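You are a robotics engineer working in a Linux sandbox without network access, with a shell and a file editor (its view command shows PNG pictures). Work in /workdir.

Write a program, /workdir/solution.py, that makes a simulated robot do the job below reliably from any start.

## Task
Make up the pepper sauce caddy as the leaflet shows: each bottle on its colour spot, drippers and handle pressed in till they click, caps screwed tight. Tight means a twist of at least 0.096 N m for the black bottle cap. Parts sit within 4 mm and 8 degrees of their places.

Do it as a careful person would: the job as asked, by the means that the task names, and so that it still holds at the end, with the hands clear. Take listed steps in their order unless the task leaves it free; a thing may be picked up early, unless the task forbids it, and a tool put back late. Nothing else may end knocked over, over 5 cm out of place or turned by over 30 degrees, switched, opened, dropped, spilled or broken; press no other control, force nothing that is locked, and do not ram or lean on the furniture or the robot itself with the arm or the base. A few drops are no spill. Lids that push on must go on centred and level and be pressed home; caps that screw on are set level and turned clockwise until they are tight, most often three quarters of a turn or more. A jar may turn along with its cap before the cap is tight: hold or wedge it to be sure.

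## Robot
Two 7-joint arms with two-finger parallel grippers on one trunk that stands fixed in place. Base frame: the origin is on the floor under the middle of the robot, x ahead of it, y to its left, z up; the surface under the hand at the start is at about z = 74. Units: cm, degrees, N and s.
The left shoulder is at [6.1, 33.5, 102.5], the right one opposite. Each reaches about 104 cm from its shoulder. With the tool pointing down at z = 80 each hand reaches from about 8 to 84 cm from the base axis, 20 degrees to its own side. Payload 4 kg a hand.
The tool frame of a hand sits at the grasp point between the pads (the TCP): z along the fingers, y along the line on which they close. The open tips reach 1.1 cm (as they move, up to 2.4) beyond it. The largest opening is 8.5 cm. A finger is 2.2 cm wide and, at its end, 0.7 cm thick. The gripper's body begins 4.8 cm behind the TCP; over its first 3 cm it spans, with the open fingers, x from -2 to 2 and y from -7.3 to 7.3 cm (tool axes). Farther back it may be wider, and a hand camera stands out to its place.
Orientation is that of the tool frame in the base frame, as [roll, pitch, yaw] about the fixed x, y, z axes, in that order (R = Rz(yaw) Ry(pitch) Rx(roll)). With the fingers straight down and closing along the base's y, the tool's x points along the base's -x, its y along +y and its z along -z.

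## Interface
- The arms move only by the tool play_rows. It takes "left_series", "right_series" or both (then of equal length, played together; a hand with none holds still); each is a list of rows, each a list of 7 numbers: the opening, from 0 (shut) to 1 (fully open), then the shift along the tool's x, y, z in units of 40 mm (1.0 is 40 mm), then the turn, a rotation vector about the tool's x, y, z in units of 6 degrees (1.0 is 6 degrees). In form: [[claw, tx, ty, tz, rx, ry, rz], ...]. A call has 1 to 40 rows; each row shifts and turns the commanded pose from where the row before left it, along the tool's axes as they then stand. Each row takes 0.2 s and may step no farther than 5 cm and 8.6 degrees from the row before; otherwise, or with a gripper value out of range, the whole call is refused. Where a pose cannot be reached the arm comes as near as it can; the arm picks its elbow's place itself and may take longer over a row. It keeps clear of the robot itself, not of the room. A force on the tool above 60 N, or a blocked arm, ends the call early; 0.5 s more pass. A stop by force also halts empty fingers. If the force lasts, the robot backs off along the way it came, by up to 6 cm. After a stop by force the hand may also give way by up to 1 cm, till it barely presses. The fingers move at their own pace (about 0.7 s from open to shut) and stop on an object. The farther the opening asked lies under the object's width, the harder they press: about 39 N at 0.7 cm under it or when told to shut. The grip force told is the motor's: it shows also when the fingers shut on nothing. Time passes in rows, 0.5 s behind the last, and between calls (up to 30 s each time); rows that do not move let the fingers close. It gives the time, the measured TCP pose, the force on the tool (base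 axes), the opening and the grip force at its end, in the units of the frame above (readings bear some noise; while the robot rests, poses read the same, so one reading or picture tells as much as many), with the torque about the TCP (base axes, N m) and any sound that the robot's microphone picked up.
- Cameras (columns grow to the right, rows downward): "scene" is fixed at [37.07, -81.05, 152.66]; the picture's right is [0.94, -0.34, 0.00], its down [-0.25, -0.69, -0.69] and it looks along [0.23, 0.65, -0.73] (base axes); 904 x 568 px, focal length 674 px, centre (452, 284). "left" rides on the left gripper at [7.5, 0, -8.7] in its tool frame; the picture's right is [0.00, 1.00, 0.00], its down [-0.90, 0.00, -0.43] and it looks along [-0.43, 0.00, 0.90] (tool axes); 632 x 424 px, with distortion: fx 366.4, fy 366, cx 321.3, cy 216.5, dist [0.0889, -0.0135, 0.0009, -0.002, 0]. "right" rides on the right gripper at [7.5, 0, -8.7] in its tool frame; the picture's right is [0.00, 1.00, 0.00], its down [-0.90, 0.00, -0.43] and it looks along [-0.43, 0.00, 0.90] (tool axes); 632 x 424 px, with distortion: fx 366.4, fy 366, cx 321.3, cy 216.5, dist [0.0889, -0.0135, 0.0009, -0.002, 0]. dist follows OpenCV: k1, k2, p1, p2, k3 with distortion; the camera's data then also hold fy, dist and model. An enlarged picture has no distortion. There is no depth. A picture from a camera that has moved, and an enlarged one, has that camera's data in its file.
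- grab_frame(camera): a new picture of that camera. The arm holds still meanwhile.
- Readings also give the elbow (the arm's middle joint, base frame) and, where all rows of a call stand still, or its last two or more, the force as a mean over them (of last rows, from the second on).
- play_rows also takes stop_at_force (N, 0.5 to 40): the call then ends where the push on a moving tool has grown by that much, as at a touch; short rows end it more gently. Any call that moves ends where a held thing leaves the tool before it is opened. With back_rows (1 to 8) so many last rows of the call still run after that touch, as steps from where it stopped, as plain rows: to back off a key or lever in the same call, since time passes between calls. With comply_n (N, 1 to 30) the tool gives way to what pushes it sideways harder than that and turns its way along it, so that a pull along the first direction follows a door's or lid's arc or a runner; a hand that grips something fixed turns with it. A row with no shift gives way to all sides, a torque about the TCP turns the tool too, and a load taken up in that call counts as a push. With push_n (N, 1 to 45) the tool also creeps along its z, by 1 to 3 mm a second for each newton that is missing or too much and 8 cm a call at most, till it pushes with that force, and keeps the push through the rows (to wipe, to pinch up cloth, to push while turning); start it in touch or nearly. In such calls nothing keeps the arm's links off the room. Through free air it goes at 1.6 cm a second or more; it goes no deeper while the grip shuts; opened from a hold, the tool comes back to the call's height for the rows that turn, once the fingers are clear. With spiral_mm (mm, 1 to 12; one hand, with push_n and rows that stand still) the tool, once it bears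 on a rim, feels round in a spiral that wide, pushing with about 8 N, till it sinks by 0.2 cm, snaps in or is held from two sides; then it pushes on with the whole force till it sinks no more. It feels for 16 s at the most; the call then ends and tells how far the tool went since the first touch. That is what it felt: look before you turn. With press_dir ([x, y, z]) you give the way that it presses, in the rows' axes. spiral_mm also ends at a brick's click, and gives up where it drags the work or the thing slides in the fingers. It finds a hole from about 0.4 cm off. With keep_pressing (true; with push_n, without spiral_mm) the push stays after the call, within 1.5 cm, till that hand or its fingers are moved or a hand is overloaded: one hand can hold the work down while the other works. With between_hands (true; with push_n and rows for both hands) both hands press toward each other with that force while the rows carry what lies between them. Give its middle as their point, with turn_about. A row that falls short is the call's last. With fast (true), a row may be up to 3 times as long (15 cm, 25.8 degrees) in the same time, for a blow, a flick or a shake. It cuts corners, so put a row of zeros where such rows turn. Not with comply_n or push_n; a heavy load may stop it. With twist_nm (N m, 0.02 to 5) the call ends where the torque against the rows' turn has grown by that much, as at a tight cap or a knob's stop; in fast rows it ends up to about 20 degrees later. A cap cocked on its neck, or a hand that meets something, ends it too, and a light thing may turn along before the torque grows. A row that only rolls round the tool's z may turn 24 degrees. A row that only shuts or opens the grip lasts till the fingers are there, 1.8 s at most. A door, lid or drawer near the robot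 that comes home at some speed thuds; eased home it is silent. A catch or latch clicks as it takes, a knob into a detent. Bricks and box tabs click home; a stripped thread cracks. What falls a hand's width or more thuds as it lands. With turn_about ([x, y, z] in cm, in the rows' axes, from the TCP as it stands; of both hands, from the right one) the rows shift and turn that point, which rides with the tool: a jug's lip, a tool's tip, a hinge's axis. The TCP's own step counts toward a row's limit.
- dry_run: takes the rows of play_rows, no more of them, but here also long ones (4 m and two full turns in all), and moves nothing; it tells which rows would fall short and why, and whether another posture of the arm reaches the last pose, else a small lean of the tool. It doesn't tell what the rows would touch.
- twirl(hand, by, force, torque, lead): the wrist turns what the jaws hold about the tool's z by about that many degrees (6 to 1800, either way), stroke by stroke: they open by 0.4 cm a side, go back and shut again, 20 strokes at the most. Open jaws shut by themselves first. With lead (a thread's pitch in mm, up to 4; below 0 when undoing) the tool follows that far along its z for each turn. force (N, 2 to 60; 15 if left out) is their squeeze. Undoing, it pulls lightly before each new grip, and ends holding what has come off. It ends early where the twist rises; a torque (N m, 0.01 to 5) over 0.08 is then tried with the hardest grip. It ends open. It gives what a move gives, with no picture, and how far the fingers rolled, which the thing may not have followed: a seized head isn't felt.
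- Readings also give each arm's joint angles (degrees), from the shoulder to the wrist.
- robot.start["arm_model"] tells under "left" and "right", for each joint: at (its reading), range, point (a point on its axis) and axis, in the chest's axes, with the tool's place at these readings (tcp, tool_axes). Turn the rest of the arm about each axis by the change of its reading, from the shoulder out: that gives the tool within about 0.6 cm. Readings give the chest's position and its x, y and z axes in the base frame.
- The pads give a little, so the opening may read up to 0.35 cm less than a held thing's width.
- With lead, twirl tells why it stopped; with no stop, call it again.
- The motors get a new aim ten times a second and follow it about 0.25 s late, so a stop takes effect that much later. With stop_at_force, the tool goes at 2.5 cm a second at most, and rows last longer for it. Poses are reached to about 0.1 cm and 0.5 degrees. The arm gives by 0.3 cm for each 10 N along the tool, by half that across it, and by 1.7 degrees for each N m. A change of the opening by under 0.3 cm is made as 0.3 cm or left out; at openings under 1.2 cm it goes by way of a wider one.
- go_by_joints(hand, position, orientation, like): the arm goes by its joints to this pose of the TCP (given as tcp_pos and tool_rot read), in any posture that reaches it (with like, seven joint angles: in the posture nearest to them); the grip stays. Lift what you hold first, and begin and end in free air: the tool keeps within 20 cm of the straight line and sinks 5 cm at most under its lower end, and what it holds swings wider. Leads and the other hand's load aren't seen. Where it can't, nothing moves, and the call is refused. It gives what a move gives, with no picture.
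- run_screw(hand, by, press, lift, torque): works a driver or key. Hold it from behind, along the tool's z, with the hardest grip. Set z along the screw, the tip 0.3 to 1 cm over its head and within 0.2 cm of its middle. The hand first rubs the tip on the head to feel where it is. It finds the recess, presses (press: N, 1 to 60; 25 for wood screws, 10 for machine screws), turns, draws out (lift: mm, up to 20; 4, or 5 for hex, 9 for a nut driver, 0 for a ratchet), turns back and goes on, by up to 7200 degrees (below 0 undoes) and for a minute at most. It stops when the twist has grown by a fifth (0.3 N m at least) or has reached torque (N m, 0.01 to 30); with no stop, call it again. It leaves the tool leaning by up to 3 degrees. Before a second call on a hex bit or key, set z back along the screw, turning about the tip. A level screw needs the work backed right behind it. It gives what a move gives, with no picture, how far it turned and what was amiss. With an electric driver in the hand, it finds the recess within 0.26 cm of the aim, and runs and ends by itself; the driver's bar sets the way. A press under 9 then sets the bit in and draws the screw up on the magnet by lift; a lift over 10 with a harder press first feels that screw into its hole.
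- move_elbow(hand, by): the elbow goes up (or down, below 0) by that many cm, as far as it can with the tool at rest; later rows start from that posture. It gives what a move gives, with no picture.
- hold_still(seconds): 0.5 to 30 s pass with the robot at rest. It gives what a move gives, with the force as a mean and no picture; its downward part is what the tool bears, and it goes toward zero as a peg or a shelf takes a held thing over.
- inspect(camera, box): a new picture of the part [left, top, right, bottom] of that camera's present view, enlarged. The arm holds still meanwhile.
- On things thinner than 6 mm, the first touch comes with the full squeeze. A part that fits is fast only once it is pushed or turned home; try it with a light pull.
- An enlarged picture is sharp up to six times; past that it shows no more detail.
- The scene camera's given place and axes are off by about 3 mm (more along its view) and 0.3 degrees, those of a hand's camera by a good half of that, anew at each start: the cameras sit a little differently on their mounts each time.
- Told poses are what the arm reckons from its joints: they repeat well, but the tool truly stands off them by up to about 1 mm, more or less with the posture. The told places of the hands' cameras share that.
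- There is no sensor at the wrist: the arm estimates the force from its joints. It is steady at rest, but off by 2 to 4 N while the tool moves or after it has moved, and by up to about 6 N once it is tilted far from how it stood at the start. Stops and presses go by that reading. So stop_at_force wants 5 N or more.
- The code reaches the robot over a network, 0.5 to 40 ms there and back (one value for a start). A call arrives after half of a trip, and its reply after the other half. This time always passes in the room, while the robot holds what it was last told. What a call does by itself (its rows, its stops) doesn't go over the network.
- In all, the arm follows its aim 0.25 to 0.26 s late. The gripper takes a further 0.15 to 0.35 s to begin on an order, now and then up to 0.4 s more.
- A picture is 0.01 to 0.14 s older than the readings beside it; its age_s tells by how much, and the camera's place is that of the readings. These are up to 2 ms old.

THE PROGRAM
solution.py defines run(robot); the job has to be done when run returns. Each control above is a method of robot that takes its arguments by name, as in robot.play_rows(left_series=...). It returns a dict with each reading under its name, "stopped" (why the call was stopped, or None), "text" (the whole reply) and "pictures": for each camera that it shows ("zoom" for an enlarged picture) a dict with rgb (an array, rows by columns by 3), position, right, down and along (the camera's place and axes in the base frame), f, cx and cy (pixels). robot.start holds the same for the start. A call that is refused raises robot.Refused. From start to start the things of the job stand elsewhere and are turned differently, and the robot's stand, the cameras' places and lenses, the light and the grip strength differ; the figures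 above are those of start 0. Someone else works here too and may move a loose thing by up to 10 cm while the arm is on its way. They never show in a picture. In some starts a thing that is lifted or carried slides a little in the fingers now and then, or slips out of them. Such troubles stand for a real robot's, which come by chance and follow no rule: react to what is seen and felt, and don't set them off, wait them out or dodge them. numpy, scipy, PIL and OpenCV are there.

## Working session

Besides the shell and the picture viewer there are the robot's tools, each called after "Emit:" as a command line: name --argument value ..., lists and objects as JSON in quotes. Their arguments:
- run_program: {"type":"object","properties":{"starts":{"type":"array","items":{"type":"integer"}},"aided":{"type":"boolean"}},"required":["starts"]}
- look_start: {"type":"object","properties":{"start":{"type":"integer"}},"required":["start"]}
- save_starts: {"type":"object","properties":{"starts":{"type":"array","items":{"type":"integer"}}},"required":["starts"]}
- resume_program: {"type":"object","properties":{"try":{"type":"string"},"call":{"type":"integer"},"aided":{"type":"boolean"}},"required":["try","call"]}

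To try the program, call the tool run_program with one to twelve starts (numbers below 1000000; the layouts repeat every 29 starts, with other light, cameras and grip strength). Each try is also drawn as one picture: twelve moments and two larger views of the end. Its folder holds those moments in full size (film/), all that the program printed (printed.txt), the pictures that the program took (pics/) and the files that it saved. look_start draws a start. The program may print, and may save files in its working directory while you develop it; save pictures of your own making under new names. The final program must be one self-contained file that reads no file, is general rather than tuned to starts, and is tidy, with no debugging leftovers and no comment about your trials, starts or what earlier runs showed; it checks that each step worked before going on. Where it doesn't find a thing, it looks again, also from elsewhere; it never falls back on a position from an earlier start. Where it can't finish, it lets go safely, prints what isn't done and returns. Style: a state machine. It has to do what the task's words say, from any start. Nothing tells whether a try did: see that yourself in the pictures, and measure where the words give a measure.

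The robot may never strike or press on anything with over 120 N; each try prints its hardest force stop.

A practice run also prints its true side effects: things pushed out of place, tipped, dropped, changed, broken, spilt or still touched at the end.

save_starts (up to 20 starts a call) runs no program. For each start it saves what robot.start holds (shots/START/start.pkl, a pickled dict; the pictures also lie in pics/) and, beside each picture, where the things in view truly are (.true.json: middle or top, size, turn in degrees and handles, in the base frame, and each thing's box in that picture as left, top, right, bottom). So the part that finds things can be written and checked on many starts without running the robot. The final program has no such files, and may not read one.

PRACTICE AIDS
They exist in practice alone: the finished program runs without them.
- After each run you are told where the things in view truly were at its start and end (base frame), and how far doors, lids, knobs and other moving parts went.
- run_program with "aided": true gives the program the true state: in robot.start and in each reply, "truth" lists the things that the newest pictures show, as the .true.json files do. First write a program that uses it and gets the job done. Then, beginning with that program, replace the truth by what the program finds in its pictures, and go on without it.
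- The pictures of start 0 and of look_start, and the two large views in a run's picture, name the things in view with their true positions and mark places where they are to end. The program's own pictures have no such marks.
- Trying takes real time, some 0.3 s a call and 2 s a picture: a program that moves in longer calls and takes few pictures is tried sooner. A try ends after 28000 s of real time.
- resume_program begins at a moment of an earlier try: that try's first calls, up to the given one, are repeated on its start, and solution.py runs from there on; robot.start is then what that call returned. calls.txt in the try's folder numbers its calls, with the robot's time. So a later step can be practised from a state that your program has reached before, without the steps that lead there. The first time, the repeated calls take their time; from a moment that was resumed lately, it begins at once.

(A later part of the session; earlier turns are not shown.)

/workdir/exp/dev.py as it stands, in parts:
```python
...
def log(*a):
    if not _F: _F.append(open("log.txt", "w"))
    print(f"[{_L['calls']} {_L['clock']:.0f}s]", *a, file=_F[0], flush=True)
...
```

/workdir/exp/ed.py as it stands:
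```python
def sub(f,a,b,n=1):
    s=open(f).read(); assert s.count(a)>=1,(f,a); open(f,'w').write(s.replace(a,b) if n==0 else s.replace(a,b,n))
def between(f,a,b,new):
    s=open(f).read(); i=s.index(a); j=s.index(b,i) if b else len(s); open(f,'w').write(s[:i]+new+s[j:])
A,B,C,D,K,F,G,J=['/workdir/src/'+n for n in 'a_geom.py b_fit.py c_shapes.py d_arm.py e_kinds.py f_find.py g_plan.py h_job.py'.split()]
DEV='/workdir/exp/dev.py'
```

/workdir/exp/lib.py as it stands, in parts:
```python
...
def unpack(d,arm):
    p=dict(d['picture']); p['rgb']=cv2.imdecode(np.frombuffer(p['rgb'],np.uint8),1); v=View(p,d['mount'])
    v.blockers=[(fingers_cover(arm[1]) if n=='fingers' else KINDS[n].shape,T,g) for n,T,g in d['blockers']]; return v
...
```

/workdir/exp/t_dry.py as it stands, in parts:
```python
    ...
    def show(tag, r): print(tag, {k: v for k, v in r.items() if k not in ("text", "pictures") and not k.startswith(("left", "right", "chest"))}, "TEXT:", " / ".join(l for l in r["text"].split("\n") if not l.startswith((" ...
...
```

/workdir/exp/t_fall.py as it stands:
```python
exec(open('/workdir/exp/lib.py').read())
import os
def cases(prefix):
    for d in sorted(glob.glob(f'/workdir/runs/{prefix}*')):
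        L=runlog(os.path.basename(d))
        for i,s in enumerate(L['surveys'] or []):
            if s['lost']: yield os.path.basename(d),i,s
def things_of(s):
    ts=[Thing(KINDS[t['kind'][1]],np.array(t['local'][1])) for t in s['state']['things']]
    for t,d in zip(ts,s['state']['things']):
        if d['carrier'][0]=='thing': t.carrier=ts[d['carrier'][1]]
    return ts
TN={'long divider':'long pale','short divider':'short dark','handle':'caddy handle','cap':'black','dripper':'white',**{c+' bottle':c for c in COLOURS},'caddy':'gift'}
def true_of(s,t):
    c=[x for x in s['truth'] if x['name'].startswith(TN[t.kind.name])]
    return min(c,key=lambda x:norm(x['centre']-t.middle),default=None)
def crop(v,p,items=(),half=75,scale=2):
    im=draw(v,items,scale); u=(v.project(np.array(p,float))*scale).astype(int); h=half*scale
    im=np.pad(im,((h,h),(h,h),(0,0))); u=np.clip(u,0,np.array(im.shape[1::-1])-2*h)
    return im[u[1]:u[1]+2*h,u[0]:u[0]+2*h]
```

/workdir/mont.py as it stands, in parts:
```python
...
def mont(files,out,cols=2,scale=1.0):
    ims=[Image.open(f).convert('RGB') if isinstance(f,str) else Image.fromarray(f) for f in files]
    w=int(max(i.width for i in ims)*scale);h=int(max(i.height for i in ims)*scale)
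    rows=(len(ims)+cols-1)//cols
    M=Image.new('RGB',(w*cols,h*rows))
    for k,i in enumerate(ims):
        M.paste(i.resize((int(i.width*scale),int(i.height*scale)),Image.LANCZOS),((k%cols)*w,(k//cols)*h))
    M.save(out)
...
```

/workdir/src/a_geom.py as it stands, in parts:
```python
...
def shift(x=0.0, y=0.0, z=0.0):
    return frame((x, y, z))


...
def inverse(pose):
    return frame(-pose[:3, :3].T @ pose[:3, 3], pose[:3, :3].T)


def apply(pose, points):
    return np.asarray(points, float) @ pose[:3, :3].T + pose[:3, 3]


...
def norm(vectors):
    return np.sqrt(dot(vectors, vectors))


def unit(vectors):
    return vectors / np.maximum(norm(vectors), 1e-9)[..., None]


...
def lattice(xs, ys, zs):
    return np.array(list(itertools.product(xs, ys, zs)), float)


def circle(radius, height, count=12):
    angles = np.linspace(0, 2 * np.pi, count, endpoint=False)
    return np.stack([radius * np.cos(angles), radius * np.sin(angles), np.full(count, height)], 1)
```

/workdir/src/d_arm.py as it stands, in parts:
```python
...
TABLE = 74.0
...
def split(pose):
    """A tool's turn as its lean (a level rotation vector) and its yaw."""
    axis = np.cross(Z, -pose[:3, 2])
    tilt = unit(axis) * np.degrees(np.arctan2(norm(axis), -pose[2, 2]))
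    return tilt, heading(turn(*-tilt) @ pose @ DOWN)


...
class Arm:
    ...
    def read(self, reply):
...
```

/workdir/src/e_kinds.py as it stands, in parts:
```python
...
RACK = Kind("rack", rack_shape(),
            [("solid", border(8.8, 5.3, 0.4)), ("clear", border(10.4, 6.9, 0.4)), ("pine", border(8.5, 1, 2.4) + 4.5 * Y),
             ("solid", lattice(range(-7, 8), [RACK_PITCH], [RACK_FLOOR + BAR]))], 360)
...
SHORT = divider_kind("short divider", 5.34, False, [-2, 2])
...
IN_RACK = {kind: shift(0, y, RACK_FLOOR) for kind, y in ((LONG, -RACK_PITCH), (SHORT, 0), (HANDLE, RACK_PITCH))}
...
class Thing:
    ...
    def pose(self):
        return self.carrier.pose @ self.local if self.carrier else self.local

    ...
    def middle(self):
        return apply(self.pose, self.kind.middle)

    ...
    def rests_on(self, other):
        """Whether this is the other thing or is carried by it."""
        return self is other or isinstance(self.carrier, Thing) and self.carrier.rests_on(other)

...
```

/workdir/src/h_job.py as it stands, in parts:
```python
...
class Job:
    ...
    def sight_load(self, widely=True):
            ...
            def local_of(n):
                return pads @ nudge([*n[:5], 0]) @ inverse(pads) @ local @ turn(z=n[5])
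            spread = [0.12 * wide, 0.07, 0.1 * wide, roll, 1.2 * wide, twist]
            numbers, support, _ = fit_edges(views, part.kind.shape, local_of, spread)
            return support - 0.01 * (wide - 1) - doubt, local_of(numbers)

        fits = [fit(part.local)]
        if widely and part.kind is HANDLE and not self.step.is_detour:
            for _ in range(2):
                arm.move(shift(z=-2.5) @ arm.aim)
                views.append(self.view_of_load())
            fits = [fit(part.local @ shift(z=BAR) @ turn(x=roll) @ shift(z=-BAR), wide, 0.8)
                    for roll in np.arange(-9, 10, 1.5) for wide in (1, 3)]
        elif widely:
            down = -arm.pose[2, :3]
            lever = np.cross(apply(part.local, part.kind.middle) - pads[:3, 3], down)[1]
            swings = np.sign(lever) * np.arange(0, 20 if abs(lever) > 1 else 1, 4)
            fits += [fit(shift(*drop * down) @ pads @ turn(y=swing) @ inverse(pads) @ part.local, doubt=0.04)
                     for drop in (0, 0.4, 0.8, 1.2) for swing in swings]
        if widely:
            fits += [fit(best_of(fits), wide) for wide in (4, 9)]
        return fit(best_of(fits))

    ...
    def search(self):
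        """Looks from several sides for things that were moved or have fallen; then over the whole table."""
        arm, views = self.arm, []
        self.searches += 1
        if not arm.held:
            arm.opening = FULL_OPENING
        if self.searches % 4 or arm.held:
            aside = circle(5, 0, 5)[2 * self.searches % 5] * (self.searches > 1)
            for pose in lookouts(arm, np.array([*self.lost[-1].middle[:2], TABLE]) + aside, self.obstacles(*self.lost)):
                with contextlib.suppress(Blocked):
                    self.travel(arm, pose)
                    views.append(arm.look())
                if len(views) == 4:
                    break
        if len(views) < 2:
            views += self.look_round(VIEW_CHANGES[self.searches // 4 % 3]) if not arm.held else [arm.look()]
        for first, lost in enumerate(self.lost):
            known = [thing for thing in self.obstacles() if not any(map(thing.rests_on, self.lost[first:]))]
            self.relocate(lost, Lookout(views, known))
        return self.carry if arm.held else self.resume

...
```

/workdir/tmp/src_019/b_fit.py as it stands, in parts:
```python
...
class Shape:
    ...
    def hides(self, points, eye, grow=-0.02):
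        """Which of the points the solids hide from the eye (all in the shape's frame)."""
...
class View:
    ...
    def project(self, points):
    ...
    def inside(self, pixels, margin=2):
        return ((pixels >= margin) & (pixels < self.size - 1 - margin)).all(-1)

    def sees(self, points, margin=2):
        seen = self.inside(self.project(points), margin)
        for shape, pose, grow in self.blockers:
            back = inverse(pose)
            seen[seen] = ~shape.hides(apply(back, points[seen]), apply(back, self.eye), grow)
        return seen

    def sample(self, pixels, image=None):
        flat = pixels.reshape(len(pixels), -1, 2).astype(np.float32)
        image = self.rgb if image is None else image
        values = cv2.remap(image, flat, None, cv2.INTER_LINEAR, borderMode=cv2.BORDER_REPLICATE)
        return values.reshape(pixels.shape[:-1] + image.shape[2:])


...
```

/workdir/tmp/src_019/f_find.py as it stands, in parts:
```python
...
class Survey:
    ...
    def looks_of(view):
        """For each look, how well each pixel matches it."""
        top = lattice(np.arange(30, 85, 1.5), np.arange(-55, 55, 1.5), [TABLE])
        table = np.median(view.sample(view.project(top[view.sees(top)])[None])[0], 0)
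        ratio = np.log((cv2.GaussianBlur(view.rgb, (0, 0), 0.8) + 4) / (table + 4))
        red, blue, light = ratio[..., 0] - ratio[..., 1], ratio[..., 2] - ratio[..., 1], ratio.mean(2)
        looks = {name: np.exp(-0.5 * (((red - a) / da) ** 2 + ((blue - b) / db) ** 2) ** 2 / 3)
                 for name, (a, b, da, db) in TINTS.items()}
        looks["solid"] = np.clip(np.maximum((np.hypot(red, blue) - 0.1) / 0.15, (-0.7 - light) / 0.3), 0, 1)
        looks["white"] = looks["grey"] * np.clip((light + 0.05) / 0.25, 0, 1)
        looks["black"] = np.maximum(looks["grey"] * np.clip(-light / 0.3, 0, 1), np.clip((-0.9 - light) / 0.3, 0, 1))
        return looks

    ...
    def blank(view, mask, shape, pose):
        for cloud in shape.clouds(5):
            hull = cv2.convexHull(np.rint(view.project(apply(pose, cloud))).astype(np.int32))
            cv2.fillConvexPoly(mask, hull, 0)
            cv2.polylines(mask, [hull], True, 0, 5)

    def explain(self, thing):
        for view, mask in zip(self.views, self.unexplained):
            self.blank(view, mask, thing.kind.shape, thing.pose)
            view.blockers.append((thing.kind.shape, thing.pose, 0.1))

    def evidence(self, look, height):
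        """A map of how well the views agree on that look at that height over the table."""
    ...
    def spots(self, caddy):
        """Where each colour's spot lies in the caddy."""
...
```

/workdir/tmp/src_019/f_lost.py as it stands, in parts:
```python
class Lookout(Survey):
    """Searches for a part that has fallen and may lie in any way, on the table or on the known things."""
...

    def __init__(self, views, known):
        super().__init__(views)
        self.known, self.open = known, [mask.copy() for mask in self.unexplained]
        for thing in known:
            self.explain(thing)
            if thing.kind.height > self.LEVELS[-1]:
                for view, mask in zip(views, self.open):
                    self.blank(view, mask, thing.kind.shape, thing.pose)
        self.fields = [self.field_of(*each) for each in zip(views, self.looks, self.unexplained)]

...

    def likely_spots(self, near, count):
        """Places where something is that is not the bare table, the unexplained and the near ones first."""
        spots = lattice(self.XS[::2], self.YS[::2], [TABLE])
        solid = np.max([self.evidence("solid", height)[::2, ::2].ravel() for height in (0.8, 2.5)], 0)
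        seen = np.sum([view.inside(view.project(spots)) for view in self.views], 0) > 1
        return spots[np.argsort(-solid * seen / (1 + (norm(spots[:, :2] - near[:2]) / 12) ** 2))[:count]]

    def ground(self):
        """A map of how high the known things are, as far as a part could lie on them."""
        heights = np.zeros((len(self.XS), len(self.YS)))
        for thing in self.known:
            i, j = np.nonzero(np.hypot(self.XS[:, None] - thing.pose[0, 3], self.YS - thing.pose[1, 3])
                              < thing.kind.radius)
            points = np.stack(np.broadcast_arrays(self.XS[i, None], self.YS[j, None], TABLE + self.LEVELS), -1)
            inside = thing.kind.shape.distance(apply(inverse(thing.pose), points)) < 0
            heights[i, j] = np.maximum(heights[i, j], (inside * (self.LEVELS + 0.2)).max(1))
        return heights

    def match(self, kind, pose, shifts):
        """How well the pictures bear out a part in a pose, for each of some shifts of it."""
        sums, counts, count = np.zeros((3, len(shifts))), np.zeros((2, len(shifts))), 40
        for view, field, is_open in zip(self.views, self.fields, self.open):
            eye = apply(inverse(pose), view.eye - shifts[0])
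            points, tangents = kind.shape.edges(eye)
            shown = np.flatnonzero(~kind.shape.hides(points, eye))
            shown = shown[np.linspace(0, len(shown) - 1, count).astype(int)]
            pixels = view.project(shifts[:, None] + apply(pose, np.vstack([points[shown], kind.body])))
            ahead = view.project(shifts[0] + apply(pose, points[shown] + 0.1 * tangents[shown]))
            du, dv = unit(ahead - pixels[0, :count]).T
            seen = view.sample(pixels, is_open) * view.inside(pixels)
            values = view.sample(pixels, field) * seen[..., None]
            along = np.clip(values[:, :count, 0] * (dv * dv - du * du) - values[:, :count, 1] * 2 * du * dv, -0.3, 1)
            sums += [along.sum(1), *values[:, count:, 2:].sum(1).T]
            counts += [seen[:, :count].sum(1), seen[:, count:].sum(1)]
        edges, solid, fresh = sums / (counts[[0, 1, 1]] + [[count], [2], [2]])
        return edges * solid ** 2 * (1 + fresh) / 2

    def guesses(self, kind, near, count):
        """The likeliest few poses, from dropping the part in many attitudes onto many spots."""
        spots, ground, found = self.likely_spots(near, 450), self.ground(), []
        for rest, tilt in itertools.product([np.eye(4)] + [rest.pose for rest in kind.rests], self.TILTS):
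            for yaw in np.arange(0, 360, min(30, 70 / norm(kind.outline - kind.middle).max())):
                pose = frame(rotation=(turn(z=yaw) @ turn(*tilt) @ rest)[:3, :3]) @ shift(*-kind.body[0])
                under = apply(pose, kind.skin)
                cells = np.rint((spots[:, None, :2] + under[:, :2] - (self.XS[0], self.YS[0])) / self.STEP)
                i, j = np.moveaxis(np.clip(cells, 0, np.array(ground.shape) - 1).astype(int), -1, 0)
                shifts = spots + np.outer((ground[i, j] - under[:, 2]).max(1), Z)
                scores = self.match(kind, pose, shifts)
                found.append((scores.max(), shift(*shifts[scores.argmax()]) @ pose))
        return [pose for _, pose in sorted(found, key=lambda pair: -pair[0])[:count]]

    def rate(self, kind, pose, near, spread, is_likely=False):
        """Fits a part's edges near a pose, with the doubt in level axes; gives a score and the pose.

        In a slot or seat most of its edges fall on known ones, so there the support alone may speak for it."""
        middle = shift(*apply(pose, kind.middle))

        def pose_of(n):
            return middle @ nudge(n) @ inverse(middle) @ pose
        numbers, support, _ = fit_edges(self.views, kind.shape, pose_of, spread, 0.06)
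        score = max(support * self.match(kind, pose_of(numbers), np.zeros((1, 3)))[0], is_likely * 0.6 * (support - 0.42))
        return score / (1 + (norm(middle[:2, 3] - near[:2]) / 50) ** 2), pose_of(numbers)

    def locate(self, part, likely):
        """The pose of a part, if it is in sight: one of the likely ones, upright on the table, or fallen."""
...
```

View /workdir/tmp/a.png

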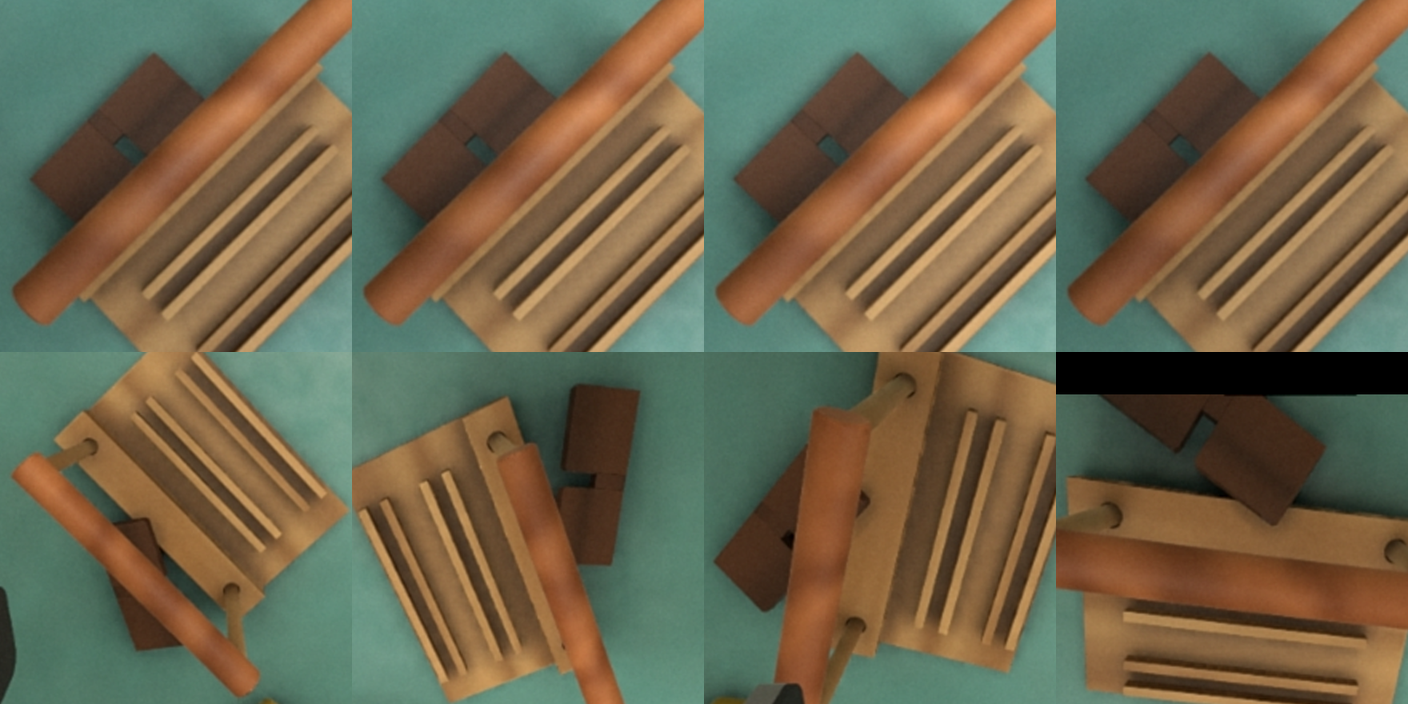

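```bash
cd /workdir && cat > tmp/e1.py <<'E'
exec(open('/workdir/exp/ed.py').read())
L='/workdir/src/f_lost.py'
between(L,'    def __init__(self, views, known):','    def likely_spots','''    def __init__(self, views, known, look):
        super().__init__(views)
        self.known, self.look, self.open = known, look, [mask.copy() for mask in self.unexplained]
        for thing in known:
            self.explain(thing)
            if thing.kind.height > self.LEVELS[-1]:
                for view, mask in zip(views, self.open):
                    self.blank(view, mask, thing.kind.shape, thing.pose)
        self.known_edges = []
        self.fields = [self.field_of(*each) for each in zip(self.views, self.looks, self.unexplained)]

    @staticmethod
    def agreement(edges, directions):
        """How well edges, given as vectors at twice their normal's angle, run along directions in a picture."""
        du, dv = unit(directions).T
        return edges[..., 0] * (dv * dv - du * du) - edges[..., 1] * 2 * du * dv

    def field_of(self, view, looks, unexplained):
        """For each pixel: the nearby edges that no known thing accounts for, how far it has the part's look,
        and how far that is unexplained. Also notes how plainly the edges of the known things show."""
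        smooth = cv2.GaussianBlur(view.rgb, (0, 0), 0.8)
        dy, dx = np.array(np.gradient(smooth, axis=(0, 1))) * 120 / (60 + smooth.mean(2, keepdims=True))
        doubled = np.stack([(dx * dx - dy * dy).sum(2), 2 * (dx * dy).sum(2)], -1)
        edges = (doubled / (norm(doubled)[..., None] + 8.0 ** 2)).astype(np.float32)
        dashes = []
        for thing in self.known:
            shape, eye = thing.kind.shape, apply(inverse(thing.pose), view.eye)
            points, tangents = shape.edges(eye)
            ends = points[:, None] + tangents[:, None] * [[-0.6], [0.6]] * shape.spacing
            dashes.append(apply(thing.pose, ends[~shape.hides(points, eye)]))
        dashes = np.vstack(dashes)
        ends = view.project(dashes)
        across = unit(ends[:, 1] - ends[:, 0])[:, ::-1] * [1, -1]
        nearby = view.sample(ends.mean(1) + np.arange(-2, 3)[:, None, None] * across, edges)
        seen = view.inside(ends).all(1)
        self.known_edges.append((dashes.mean(1)[seen], self.agreement(nearby, ends[:, 1] - ends[:, 0]).max(0)[seen]))
        cv2.polylines(edges, np.rint(ends).astype(np.int32), False, 0, 3)
        blur = 0.35 * view.focal[0] / max(20, view.eye[2] - TABLE)
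        return np.dstack([0.7 * blur * cv2.GaussianBlur(edges, (0, 0), blur), looks[self.look],
                          looks[self.look] * unexplained]).astype(np.float32)

    def cover(self, kind, pose):
        """How well the known edges that a part in this pose would hide are hidden indeed."""
        back = inverse(pose)
        behind = np.concatenate([plain[kind.shape.hides(apply(back, points), apply(back, view.eye), -0.2)]
                                 for view, (points, plain) in zip(self.views, self.known_edges)])
        return (1 - np.maximum(behind - 0.1, 0).sum() / (len(behind) + 12)) ** 3

''')
sub(L,'''            du, dv = unit(ahead - pixels[0, :count]).T
''','')
sub(L,'''np.clip(values[:, :count, 0] * (dv * dv - du * du) - values[:, :count, 1] * 2 * du * dv, -0.3, 1)''','''np.clip(self.agreement(values[:, :count], ahead - pixels[0, :count]), -0.3, 1)''')
sub(L,'self.evidence("solid", height)[::2','self.evidence(self.look, height)[::2')
sub(L,'''                found.append((scores.max(), shift(*shifts[scores.argmax()]) @ pose))
        return [pose for _, pose in sorted(found, key=lambda pair: -pair[0])[:count]]
''','''                for _ in range(2):
                    best = scores.argmax()
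                    found.append((scores[best], shift(*shifts[best]) @ pose))
                    scores[norm(shifts - shifts[best]) < 4] = 0
        found = sorted(found, key=lambda pair: -pair[0])[:10 * count]
        return [pose for _, pose in sorted(found, key=lambda pair: -pair[0] * self.cover(kind, pair[1]))[:count]]
''')
sub(L,'''        score = max(support * self.match(kind, pose_of(numbers), np.zeros((1, 3)))[0], is_likely * 0.6 * (support - 0.42))
        return score / (1 + (norm(middle[:2, 3] - near[:2]) / 50) ** 2), pose_of(numbers)
''','''        found = pose_of(numbers)
        score = max(support * self.match(kind, found, np.zeros((1, 3)))[0], is_likely * 0.6 * (support - 0.42))
        return score * self.cover(kind, found) / (1 + (norm(middle[:2, 3] - near[:2]) / 50) ** 2), found
''')
sub(F,'''        looks["white"] =''','''        looks["dark"] = np.clip((red - 0.3) / 0.15, 0, 1) * np.clip((-0.25 - light) / 0.5, 0, 1)
        looks["white"] =''')
sub(J,'Lookout(views, known))','Lookout(views, known, "dark" if lost.kind is SHORT else "solid"))')
E
python3 tmp/e1.py
cat > exp/t_fall2.py <<'E'
exec(open('/workdir/exp/t_fall.py').read())
import time
ims=[]
for spec in sys.argv[1:]:
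  pre,_,idx=spec.partition(':')
  for n,(r,i,s) in enumerate(cases(pre)):
    if idx and str(n) not in idx.split(','): continue
    ts=things_of(s); t=ts[s['lost'][-1]]; tr=true_of(s,t)
    if tr is None: continue
    t0=time.time(); views=[unpack(*v) for v in s['views']]
    L=Lookout(views,[x for x in ts if not x.rests_on(t) and x.carrier is not None or x.carrier is None and x is not t],'dark' if t.kind is SHORT else 'solid')
    rates=[]; r0=L.rate
    def rate(*a):
        x=r0(*a); rates.append(x); return x
    L.rate=rate
    rack=[x for x in ts if x.kind is RACK][0]
    p=L.locate(t,[rack.pose@IN_RACK[t.kind]] if t.kind in IN_RACK else [])
    err=lambda p:norm(apply(p,t.kind.middle)-tr['centre'])
    print(r[4:],n,t.kind.name,f"{time.time()-t0:.0f}s tilt {tr['tilt']} ->",'none' if p is None else f"{err(p):.2f} t{np.degrees(np.arccos(p[2,2])):.0f} cover {L.cover(t.kind,p):.2f}",f"first {rates[0][0]:.2f}({err(rates[0][1]):.1f}) right {max([x[0] for x in rates if err(x[1])<=.6],default=0):.2f}",'wrong',f"{max([x[0] for x in rates if err(x[1])>1],default=0):.2f}",flush=True)
E
(python3 exp/t_fall2.py 019_start0:0,1,2,3 019_start1 019_start2 > tmp/o1 2>&1 & python3 exp/t_fall2.py 019_start3:0,1 019_start4 019_start6 019_start7 > tmp/o2 2>&1; wait); cut -c1-150 tmp/o1 tmp/o2
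```

```text
start0 0 short divider 13s tilt 90 -> 0.25 t96 cover 1.00 first 0.00(9.1) right 0.13 wrong 0.09
start0 1 short divider 15s tilt 90 -> 9.05 t5 cover 1.00 first 0.28(9.1) right 0.25 wrong 0.28
start0 2 short divider 15s tilt 90 -> 0.24 t97 cover 1.00 first 0.00(9.0) right 0.09 wrong 0.03
start0 3 short divider 26s tilt 90 -> none first 0.00(9.8) right 0.05 wrong 0.02
start1 0 brown bottle 17s tilt 88 -> 35.63 t80 cover 1.00 first 0.02(4.6) right 0.00 wrong 0.15
start1 1 green bottle 19s tilt 0 -> 0.31 t0 cover 1.00 first 0.25(0.3) right 0.29 wrong 0.00
start1 2 dripper 7s tilt 152 -> 0.36 t168 cover 1.00 first 0.15(0.3) right 0.23 wrong 0.00
start1 3 cap 5s tilt 90 -> 46.28 t92 cover 1.00 first 0.05(1.0) right 0.05 wrong 0.06
start1 4 handle 20s tilt 105 -> 0.38 t104 cover 0.90 first 0.00(8.7) right 0.29 wrong 0.16
start2 0 short divider 15s tilt 83 -> none first 0.00(4.0) right 0.00 wrong 0.00
start2 1 short divider 17s tilt 90 -> 0.20 t90 cover 1.00 first 0.00(16.1) right 0.25 wrong 0.03
start2 2 brown bottle 20s tilt 90 -> 0.40 t88 cover 1.00 first 0.21(0.4) right 0.22 wrong 0.17
start3 0 long divider 17s tilt 0 -> none first 0.02(0.2) right 0.02 wrong 0.01
start3 1 short divider 16s tilt 106 -> 0.40 t100 cover 1.00 first 0.01(9.5) right 0.18 wrong 0.08
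start4 0 long divider 18s tilt 126 -> 0.10 t126 cover 0.65 first 0.01(2.2) right 0.16 wrong 0.05
start4 1 long divider 18s tilt 90 -> 0.11 t90 cover 1.00 first 0.00(7.8) right 0.50 wrong 0.00
start6 0 long divider 19s tilt 123 -> 0.18 t123 cover 0.61 first 0.00(2.2) right 0.14 wrong 0.02
start6 1 long divider 19s tilt 90 -> 0.27 t90 cover 1.00 first 0.00(10.3) right 0.47 wrong 0.12
start6 2 long divider 21s tilt 90 -> 0.25 t89 cover 1.00 first 0.00(14.1) right 0.48 wrong 0.18
start6 3 long divider 31s tilt 90 -> 0.07 t91 cover 1.00 first 0.00(17.8) right 0.39 wrong 0.13
start6 4 long divider 19s tilt 90 -> 0.10 t92 cover 1.00 first 0.00(13.3) right 0.40 wrong 0.11
start6 5 long divider 19s tilt 90 -> 0.18 t90 cover 1.00 first 0.00(10.4) right 0.46 wrong 0.14
start6 6 long divider 17s tilt 90 -> 0.25 t90 cover 1.00 first 0.00(13.7) right 0.47 wrong 0.13
start6 7 long divider 27s tilt 90 -> 0.14 t90 cover 1.00 first 0.01(10.9) right 0.39 wrong 0.09
start6 8 long divider 17s tilt 90 -> 0.29 t89 cover 1.00 first 0.00(13.7) right 0.45 wrong 0.18
start6 9 long divider 16s tilt 90 -> 0.22 t90 cover 1.00 first 0.00(10.5) right 0.48 wrong 0.11
start6 10 long divider 14s tilt 90 -> 0.26 t90 cover 1.00 first 0.00(13.7) right 0.48 wrong 0.18
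start6 11 long divider 26s tilt 90 -> 0.13 t91 cover 1.00 first 0.00(17.7) right 0.41 wrong 0.12
start6 12 long divider 17s tilt 90 -> 0.28 t90 cover 1.00 first 0.00(21.7) right 0.48 wrong 0.15
start6 13 long divider 14s tilt 90 -> 0.20 t88 cover 1.00 first 0.00(25.0) right 0.46 wrong 0.16
start7 0 short divider 13s tilt 82 -> none first 0.00(6.3) right 0.00 wrong 0.01
start7 1 short divider 15s tilt 82 -> 6.25 t4 cover 0.52 first 0.04(6.2) right 0.00 wrong 0.04
start7 2 short divider 13s tilt 82 -> none first 0.00(5.8) right 0.00 wrong 0.00
start7 3 short divider 12s tilt 82 -> none first 0.00(5.9) right 0.00 wrong 0.00
start7 4 short divider 21s tilt 82 -> none first 0.00(5.8) right 0.01 wrong 0.01
start7 5 short divider 12s tilt 82 -> none first 0.00(7.0) right 0.01 wrong 0.00
start7 6 short divider 13s tilt 91 -> none first 0.00(15.1) right 0.03 wrong 0.01
```

```bash
cd /workdir && cat > exp/t_v.py <<'E'
exec(open('/workdir/exp/t_fall.py').read())
ims=[]
for r,n in (('019_start1',0),('019_start2',0),('019_start3',0),('019_start7',0)):
    _,i,s=list(cases(r))[n]
    ts=things_of(s); t=ts[s['lost'][-1]]; tr=true_of(s,t); rack=[x for x in ts if x.kind is RACK][0]
    print(r,i,tr['centre'],rack.pose[:3,3], t.middle)
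    ims+=[crop(unpack(*v),np.array(tr['centre']),[(x.kind.shape,x.pose) for x in ts if x is not t] if k==0 else [],80,2) for k,v in enumerate(s['views'][:4])]
mont(ims,'/workdir/tmp/a.png',4,.9)
E
python3 exp/t_v.py
```

```text
019_start1 1 [59.1, 12.9, 76.8] [67.74 13.5  74.  ] [52.29  3.85 88.41]
019_start2 1 [70.6, 28.7, 76.7] [67.76 26.19 74.  ] [67.   26.2  90.25]
019_start3 1 [56.8, 20.6, 76.6] [60.54 23.02 74.  ] [56.73 20.58 88.34]
019_start7 1 [60.6, 34.1, 76.5] [58.25 28.87 74.  ] [56.7  26.33 88.51]
```

View /workdir/tmp/a.png

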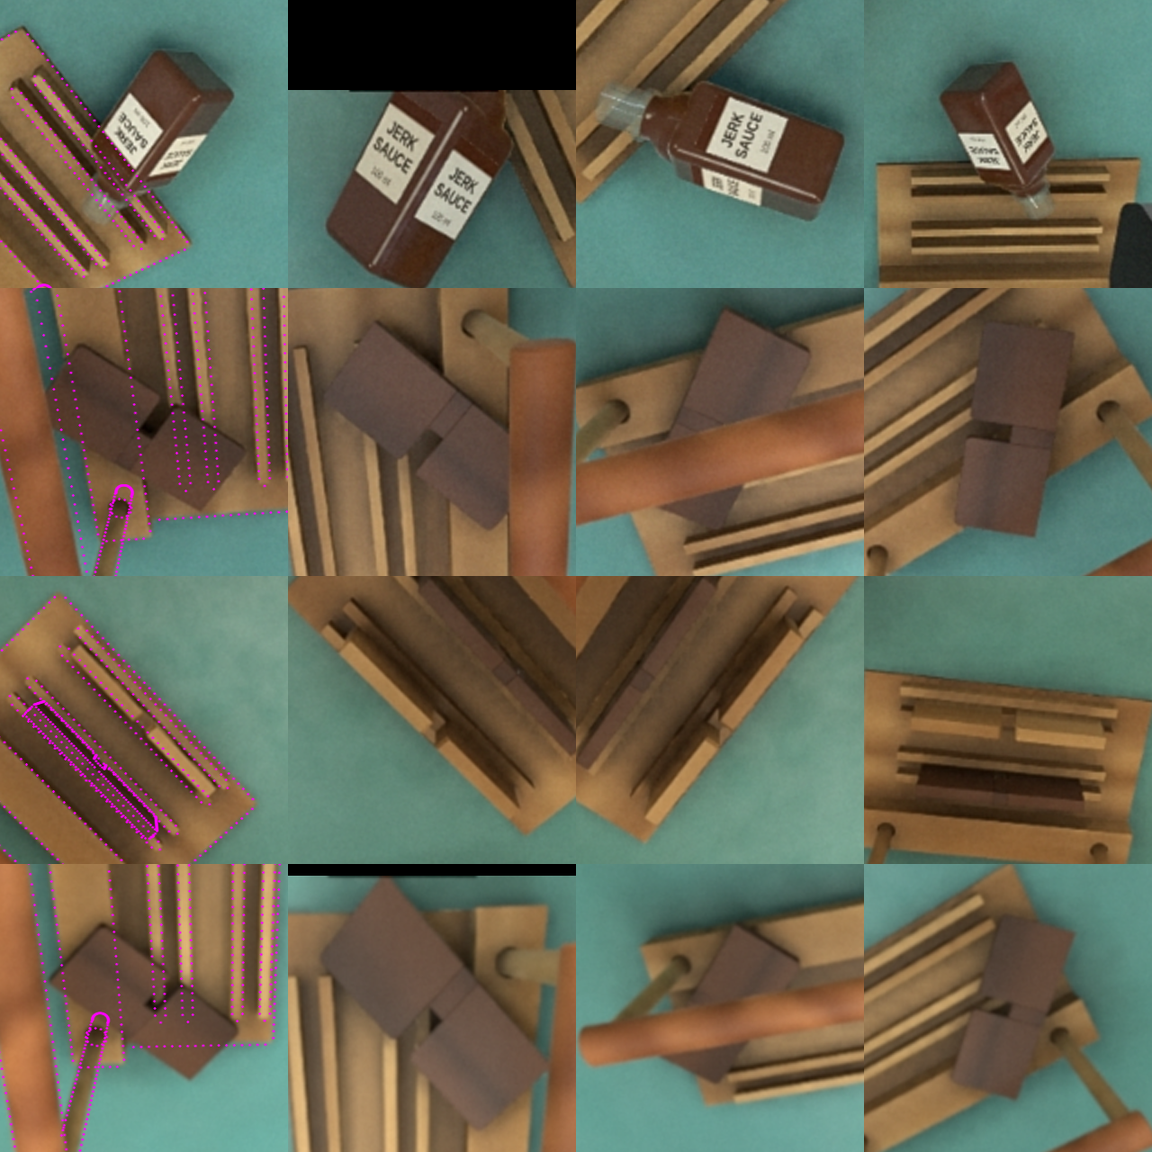

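```bash
cd /workdir && cat > tmp/e1.py <<'E'
exec(open('/workdir/exp/ed.py').read())
L='/workdir/src/f_lost.py'
between(L,'    def cover(self','    def likely_spots','''    def cover(self, kind, pose):
        """How well the known edges that a part in this pose would hide, away from its own, are hidden indeed."""
        back, showing = inverse(pose), []
        for view, (points, plainness) in zip(self.views, self.known_edges):
            eye = apply(back, view.eye)
            own, behind = kind.shape.edges(eye)[0], kind.shape.hides(apply(back, points), eye, -0.1)
            own = view.project(apply(pose, own[~kind.shape.hides(own, eye)]))
            showing.extend(plainness[behind][norm(view.project(points[behind])[:, None] - own).min(1) > 3.5])
        return (1 - np.maximum(np.array(showing) - 0.1, 0).sum() / (len(showing) + 12)) ** 3

''')
sub(L,'''                scores = self.match(kind, pose, shifts)
''','''                scores = self.match(kind, pose, shifts) * self.nearness(spots, near)
''')
sub(L,'''        return score * self.cover(kind, found) / (1 + (norm(middle[:2, 3] - near[:2]) / 50) ** 2), found
''','''        return score * self.cover(kind, found) * self.nearness(middle[:3, 3], near), found
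''')
sub(L,'''    def field_of(''','''    @staticmethod
    def nearness(points, near, within=35):
        return 1 / (1 + (norm(points[..., :2] - near[:2]) / within) ** 2)

    def field_of(''')
sub(L,'''-solid * seen / (1 + (norm(spots[:, :2] - near[:2]) / 12) ** 2))''','''-solid * seen * self.nearness(spots, near, 12))''')
sub(F,'''        looks["dark"] = np.clip((red - 0.3) / 0.15, 0, 1) * np.clip((-0.25 - light) / 0.5, 0, 1)
''','''        looks["dark"] = looks["solid"] * np.clip(np.maximum((-0.4 - light) / 0.5, (blue + 0.28) / 0.12), 0, 1)
''')
E
python3 tmp/e1.py
(python3 exp/t_fall2.py 019_start0:0,1,2,3 019_start1 019_start2 > tmp/o1 2>&1 & python3 exp/t_fall2.py 019_start3:0,1 019_start4:0 019_start6:0,1 019_start7 > tmp/o2 2>&1; wait); cut -c1-150 tmp/o1 tmp/o2
```

```text
start0 0 short divider 15s tilt 90 -> 5.38 t84 cover 1.00 first 0.01(9.1) right 0.09 wrong 0.10
start0 1 short divider 16s tilt 90 -> 9.05 t5 cover 1.00 first 0.27(9.1) right 0.31 wrong 0.27
start0 2 short divider 16s tilt 90 -> 0.24 t100 cover 1.00 first 0.04(9.0) right 0.18 wrong 0.06
start0 3 short divider 26s tilt 90 -> none first 0.00(9.8) right 0.04 wrong 0.05
start1 0 brown bottle 19s tilt 88 -> 0.16 t87 cover 0.56 first 0.03(4.6) right 0.09 wrong 0.08
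start1 1 green bottle 19s tilt 0 -> 0.31 t0 cover 1.00 first 0.25(0.3) right 0.29 wrong 0.00
start1 2 dripper 7s tilt 152 -> 0.36 t168 cover 1.00 first 0.15(0.3) right 0.23 wrong 0.00
start1 3 cap 6s tilt 90 -> 0.46 t93 cover 0.96 first 0.05(1.0) right 0.06 wrong 0.04
start1 4 handle 20s tilt 105 -> 0.38 t104 cover 1.00 first 0.00(8.7) right 0.32 wrong 0.17
start2 0 short divider 15s tilt 83 -> none first 0.00(4.0) right 0.00 wrong 0.03
start2 1 short divider 15s tilt 90 -> 0.20 t90 cover 1.00 first 0.00(16.1) right 0.41 wrong 0.03
start2 2 brown bottle 18s tilt 90 -> 0.40 t88 cover 1.00 first 0.21(0.4) right 0.21 wrong 0.17
start3 0 long divider 18s tilt 0 -> 0.19 t1 cover 0.83 first 0.15(0.2) right 0.15 wrong 0.01
start3 1 short divider 16s tilt 106 -> 9.47 t2 cover 1.00 first 0.16(9.5) right 0.15 wrong 0.16
start4 0 long divider 17s tilt 126 -> 0.13 t126 cover 0.93 first 0.03(2.2) right 0.23 wrong 0.04
start6 0 long divider 18s tilt 123 -> 0.13 t123 cover 0.81 first 0.00(2.2) right 0.18 wrong 0.02
start6 1 long divider 18s tilt 90 -> 0.27 t90 cover 1.00 first 0.00(10.3) right 0.47 wrong 0.12
start7 0 short divider 15s tilt 82 -> 29.54 t134 cover 1.00 first 0.01(6.3) right 0.00 wrong 0.05
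start7 1 short divider 19s tilt 82 -> none first 0.03(6.2) right 0.04 wrong 0.03
start7 2 short divider 15s tilt 82 -> none first 0.03(5.8) right 0.00 wrong 0.03
start7 3 short divider 16s tilt 82 -> none first 0.03(5.9) right 0.00 wrong 0.03
start7 4 short divider 27s tilt 82 -> 0.10 t83 cover 0.99 first 0.00(5.8) right 0.07 wrong 0.03
start7 5 short divider 15s tilt 82 -> 28.27 t41 cover 1.00 first 0.00(7.0) right 0.05 wrong 0.05
start7 6 short divider 15s tilt 91 -> 0.25 t85 cover 0.96 first 0.00(15.1) right 0.27 wrong 0.03
```

```bash
cd /workdir && cat > exp/t_v.py <<'E'
exec(open('/workdir/exp/t_fall.py').read())
ims=[]
for r,n in (('019_start2',0),('019_start7',0),('019_start3',1)):
    _,i,s=list(cases(r))[n]
    ts=things_of(s); t=ts[s['lost'][-1]]; tr=true_of(s,t); views=[unpack(*v) for v in s['views']]
    L=Lookout(views,[x for x in ts if x is not t],'dark')
    for v,lk,f in list(zip(views,L.looks,L.fields))[:2]:
        ims.append(crop(v,np.array(tr['centre']),[],80,2))
        top = lattice(np.arange(30, 85, 1.5), np.arange(-55, 55, 1.5), [TABLE])
        table = np.median(v.sample(v.project(top[v.sees(top)])[None])[0], 0)
        ratio = np.log((cv2.GaussianBlur(v.rgb, (0, 0), 0.8) + 4) / (table + 4))
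        u=v.project(np.array(tr['centre'])+circle(1.5,0,4)).astype(int); x=ratio[u[:,1].clip(0,423),u[:,0].clip(0,631)]
        print(r,table,np.c_[x[:,0]-x[:,1],x[:,2]-x[:,1],x.mean(1)].ravel())
        v2=copy.copy(v); v2.rgb=np.dstack([lk['dark']*255,norm(f[...,:2])*255,0*lk['dark']]).astype(np.float32).clip(0,255)
        ims.append(crop(v2,np.array(tr['centre']),[],80,2))
mont(ims,'/workdir/tmp/a.png',4,.9)
E
python3 exp/t_v.py
```

```text
019_start2 [ 99.66 147.98 141.79] [ 0.69 -0.19 -0.71  0.71 -0.22 -0.65  0.68 -0.15 -0.76  0.68 -0.16 -0.72]
019_start2 [108.88 151.83 145.53] [ 0.55 -0.09 -0.54  0.58 -0.1  -0.49  0.52 -0.05 -0.57  0.55 -0.07 -0.53]
019_start7 [111.86 172.17 157.81] [ 0.73 -0.16 -0.59  0.73 -0.18 -0.54  0.69 -0.13 -0.66  0.69 -0.15 -0.69]
019_start7 [122.   172.47 156.03] [ 0.57 -0.09 -0.57  0.58 -0.09 -0.55  0.52 -0.04 -0.56  0.52 -0.04 -0.5 ]
019_start3 [ 95.02 130.91 111.94] [ 0.81 -0.39 -0.95  0.83 -0.41 -0.43  0.88 -0.42 -0.47  0.83 -0.38 -0.23]
019_start3 [ 98.   135.92 116.83] [ 0.75 -0.25 -0.92  0.74 -0.31 -0.93  0.04  0.   -1.14  0.71 -0.24 -1.06]
```

View /workdir/tmp/a.png

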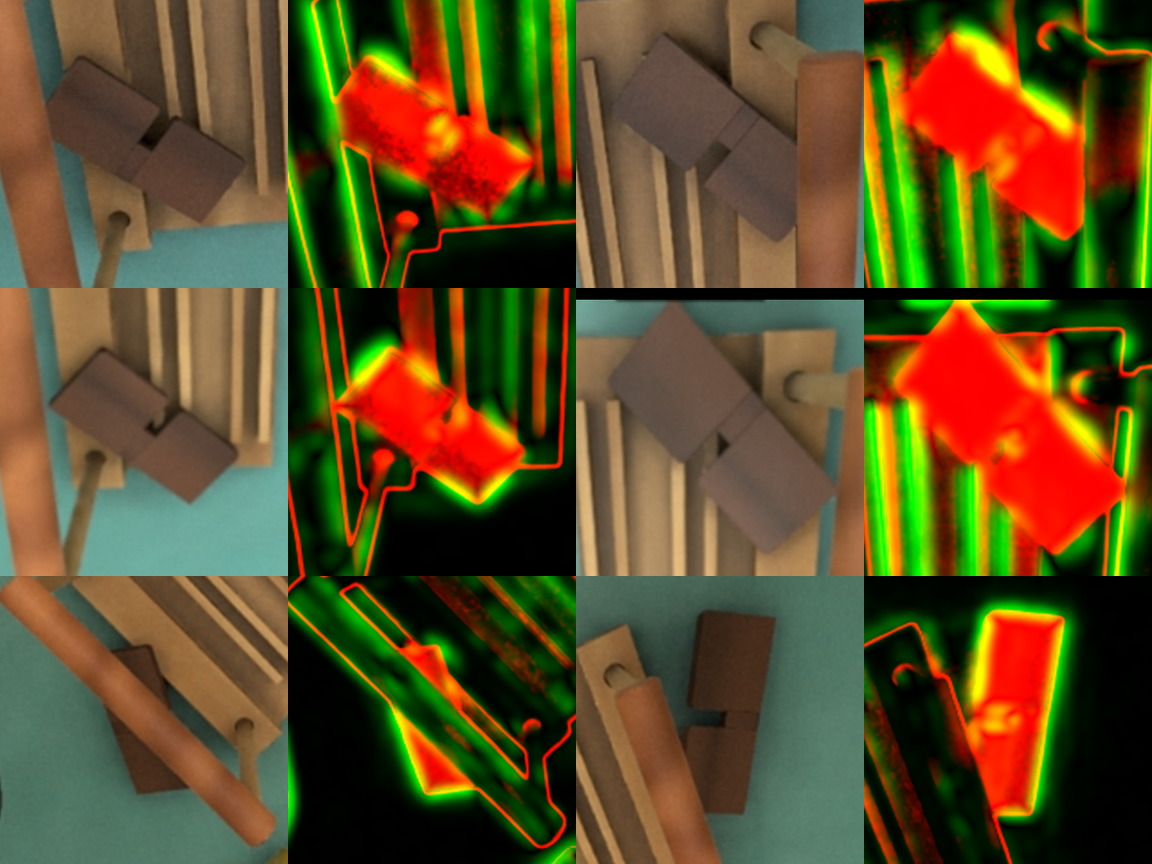

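```bash
cd /workdir && cat > tmp/e1.py <<'E'
exec(open('/workdir/exp/ed.py').read())
L='/workdir/src/f_lost.py'
between(L,'    def likely_spots','    def ground','''    def likely_spots(self, near, count):
        """Places that have the part's look in all views, the unexplained and the near ones first."""
        spots, merits = lattice(self.XS[::2], self.YS[::2], [TABLE]), []
        for height in (0.8, 2.5):
            pixels = [view.project(spots + height * Z).reshape(len(self.XS[::2]), -1, 2) for view in self.views]
            seen = np.array([view.sample(at, mask) * view.inside(at)
                             for view, at, mask in zip(self.views, pixels, self.open)], bool)
            looks = np.array([view.sample(at, field[..., 2:]) for view, at, field in zip(self.views, pixels, self.fields)])
            merits.append(looks[..., 0].min(0, where=seen, initial=1) * (seen.sum(0) > 1)
                          * (0.3 + looks[..., 1].max(0, where=seen, initial=0)))
        return spots[np.argsort(-np.max(merits, 0).ravel() * self.nearness(spots, near, 12))[:count]]

''')
sub(L,'''        dy, dx = np.array(np.gradient(smooth, axis=(0, 1))) * 120 / (60 + smooth.mean(2, keepdims=True))
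''','''        layers = np.dstack([smooth, 60 * cv2.GaussianBlur(looks[self.look], (0, 0), 1.2)])
        dy, dx = np.array(np.gradient(layers, axis=(0, 1))) * 120 / (60 + smooth.mean(2, keepdims=True))
''')
sub(L,'''        score = max(support * self.match(kind, found, np.zeros((1, 3)))[0], is_likely * 0.6 * (support - 0.42))
''','''        score = support * self.match(kind, found, np.zeros((1, 3)), is_likely * (support - 0.4))[0]
''')
sub(L,'''    def match(self, kind, pose, shifts):''','''    def match(self, kind, pose, shifts, least_edges=0.0):''')
sub(L,'''        return edges * solid ** 2''','''        return np.maximum(edges, least_edges) * solid ** 2''')
E
python3 tmp/e1.py
(python3 exp/t_fall2.py 019_start0:0,1,2,3 019_start1 019_start2 > tmp/o1 2>&1 & python3 exp/t_fall2.py 019_start3:0,1 019_start4:0 019_start6:0,1 019_start7 > tmp/o2 2>&1; wait); cut -c1-150 tmp/o1 tmp/o2
```

```text
start0 0 short divider 15s tilt 90 -> 0.25 t96 cover 1.00 first 0.00(9.1) right 0.10 wrong 0.09
start0 1 short divider 16s tilt 90 -> 0.26 t97 cover 1.00 first 0.16(9.1) right 0.36 wrong 0.17
start0 2 short divider 16s tilt 90 -> 0.24 t100 cover 1.00 first 0.01(9.0) right 0.20 wrong 0.07
start0 3 short divider 25s tilt 90 -> 34.00 t164 cover 1.00 first 0.00(9.8) right 0.04 wrong 0.06
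start1 0 brown bottle 19s tilt 88 -> 0.16 t87 cover 0.56 first 0.03(4.6) right 0.10 wrong 0.05
start1 1 green bottle 18s tilt 0 -> 0.31 t0 cover 1.00 first 0.29(0.3) right 0.33 wrong 0.00
start1 2 dripper 7s tilt 152 -> 0.36 t168 cover 1.00 first 0.17(0.3) right 0.25 wrong 0.00
start1 3 cap 6s tilt 90 -> none first 0.05(1.0) right 0.03 wrong 0.05
start1 4 handle 21s tilt 105 -> 0.38 t104 cover 1.00 first 0.00(8.7) right 0.32 wrong 0.18
start2 0 short divider 16s tilt 83 -> 0.30 t84 cover 0.80 first 0.00(4.0) right 0.07 wrong 0.01
start2 1 short divider 15s tilt 90 -> 0.20 t90 cover 1.00 first 0.00(16.1) right 0.43 wrong 0.03
start2 2 brown bottle 19s tilt 90 -> 0.40 t88 cover 1.00 first 0.21(0.4) right 0.22 wrong 0.18
start3 0 long divider 17s tilt 0 -> 0.19 t1 cover 0.83 first 0.09(0.2) right 0.09 wrong 0.02
start3 1 short divider 15s tilt 106 -> 0.47 t100 cover 1.00 first 0.02(9.5) right 0.16 wrong 0.03
start4 0 long divider 18s tilt 126 -> 0.10 t126 cover 0.91 first 0.03(2.2) right 0.25 wrong 0.05
start6 0 long divider 16s tilt 123 -> 0.18 t123 cover 0.80 first 0.00(2.2) right 0.20 wrong 0.05
start6 1 long divider 19s tilt 90 -> 0.27 t90 cover 1.00 first 0.00(10.3) right 0.50 wrong 0.13
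start7 0 short divider 17s tilt 82 -> 0.25 t84 cover 0.87 first 0.01(6.3) right 0.06 wrong 0.01
start7 1 short divider 17s tilt 82 -> none first 0.00(6.2) right 0.05 wrong 0.01
start7 2 short divider 16s tilt 82 -> 0.21 t89 cover 0.95 first 0.01(5.8) right 0.06 wrong 0.02
start7 3 short divider 16s tilt 82 -> 0.21 t88 cover 0.99 first 0.01(5.9) right 0.06 wrong 0.02
start7 4 short divider 28s tilt 82 -> 0.08 t83 cover 0.95 first 0.00(5.8) right 0.08 wrong 0.00
start7 5 short divider 16s tilt 82 -> 0.32 t83 cover 0.93 first 0.00(7.0) right 0.09 wrong 0.05
start7 6 short divider 15s tilt 91 -> 0.25 t85 cover 0.92 first 0.00(15.1) right 0.28 wrong 0.03
```

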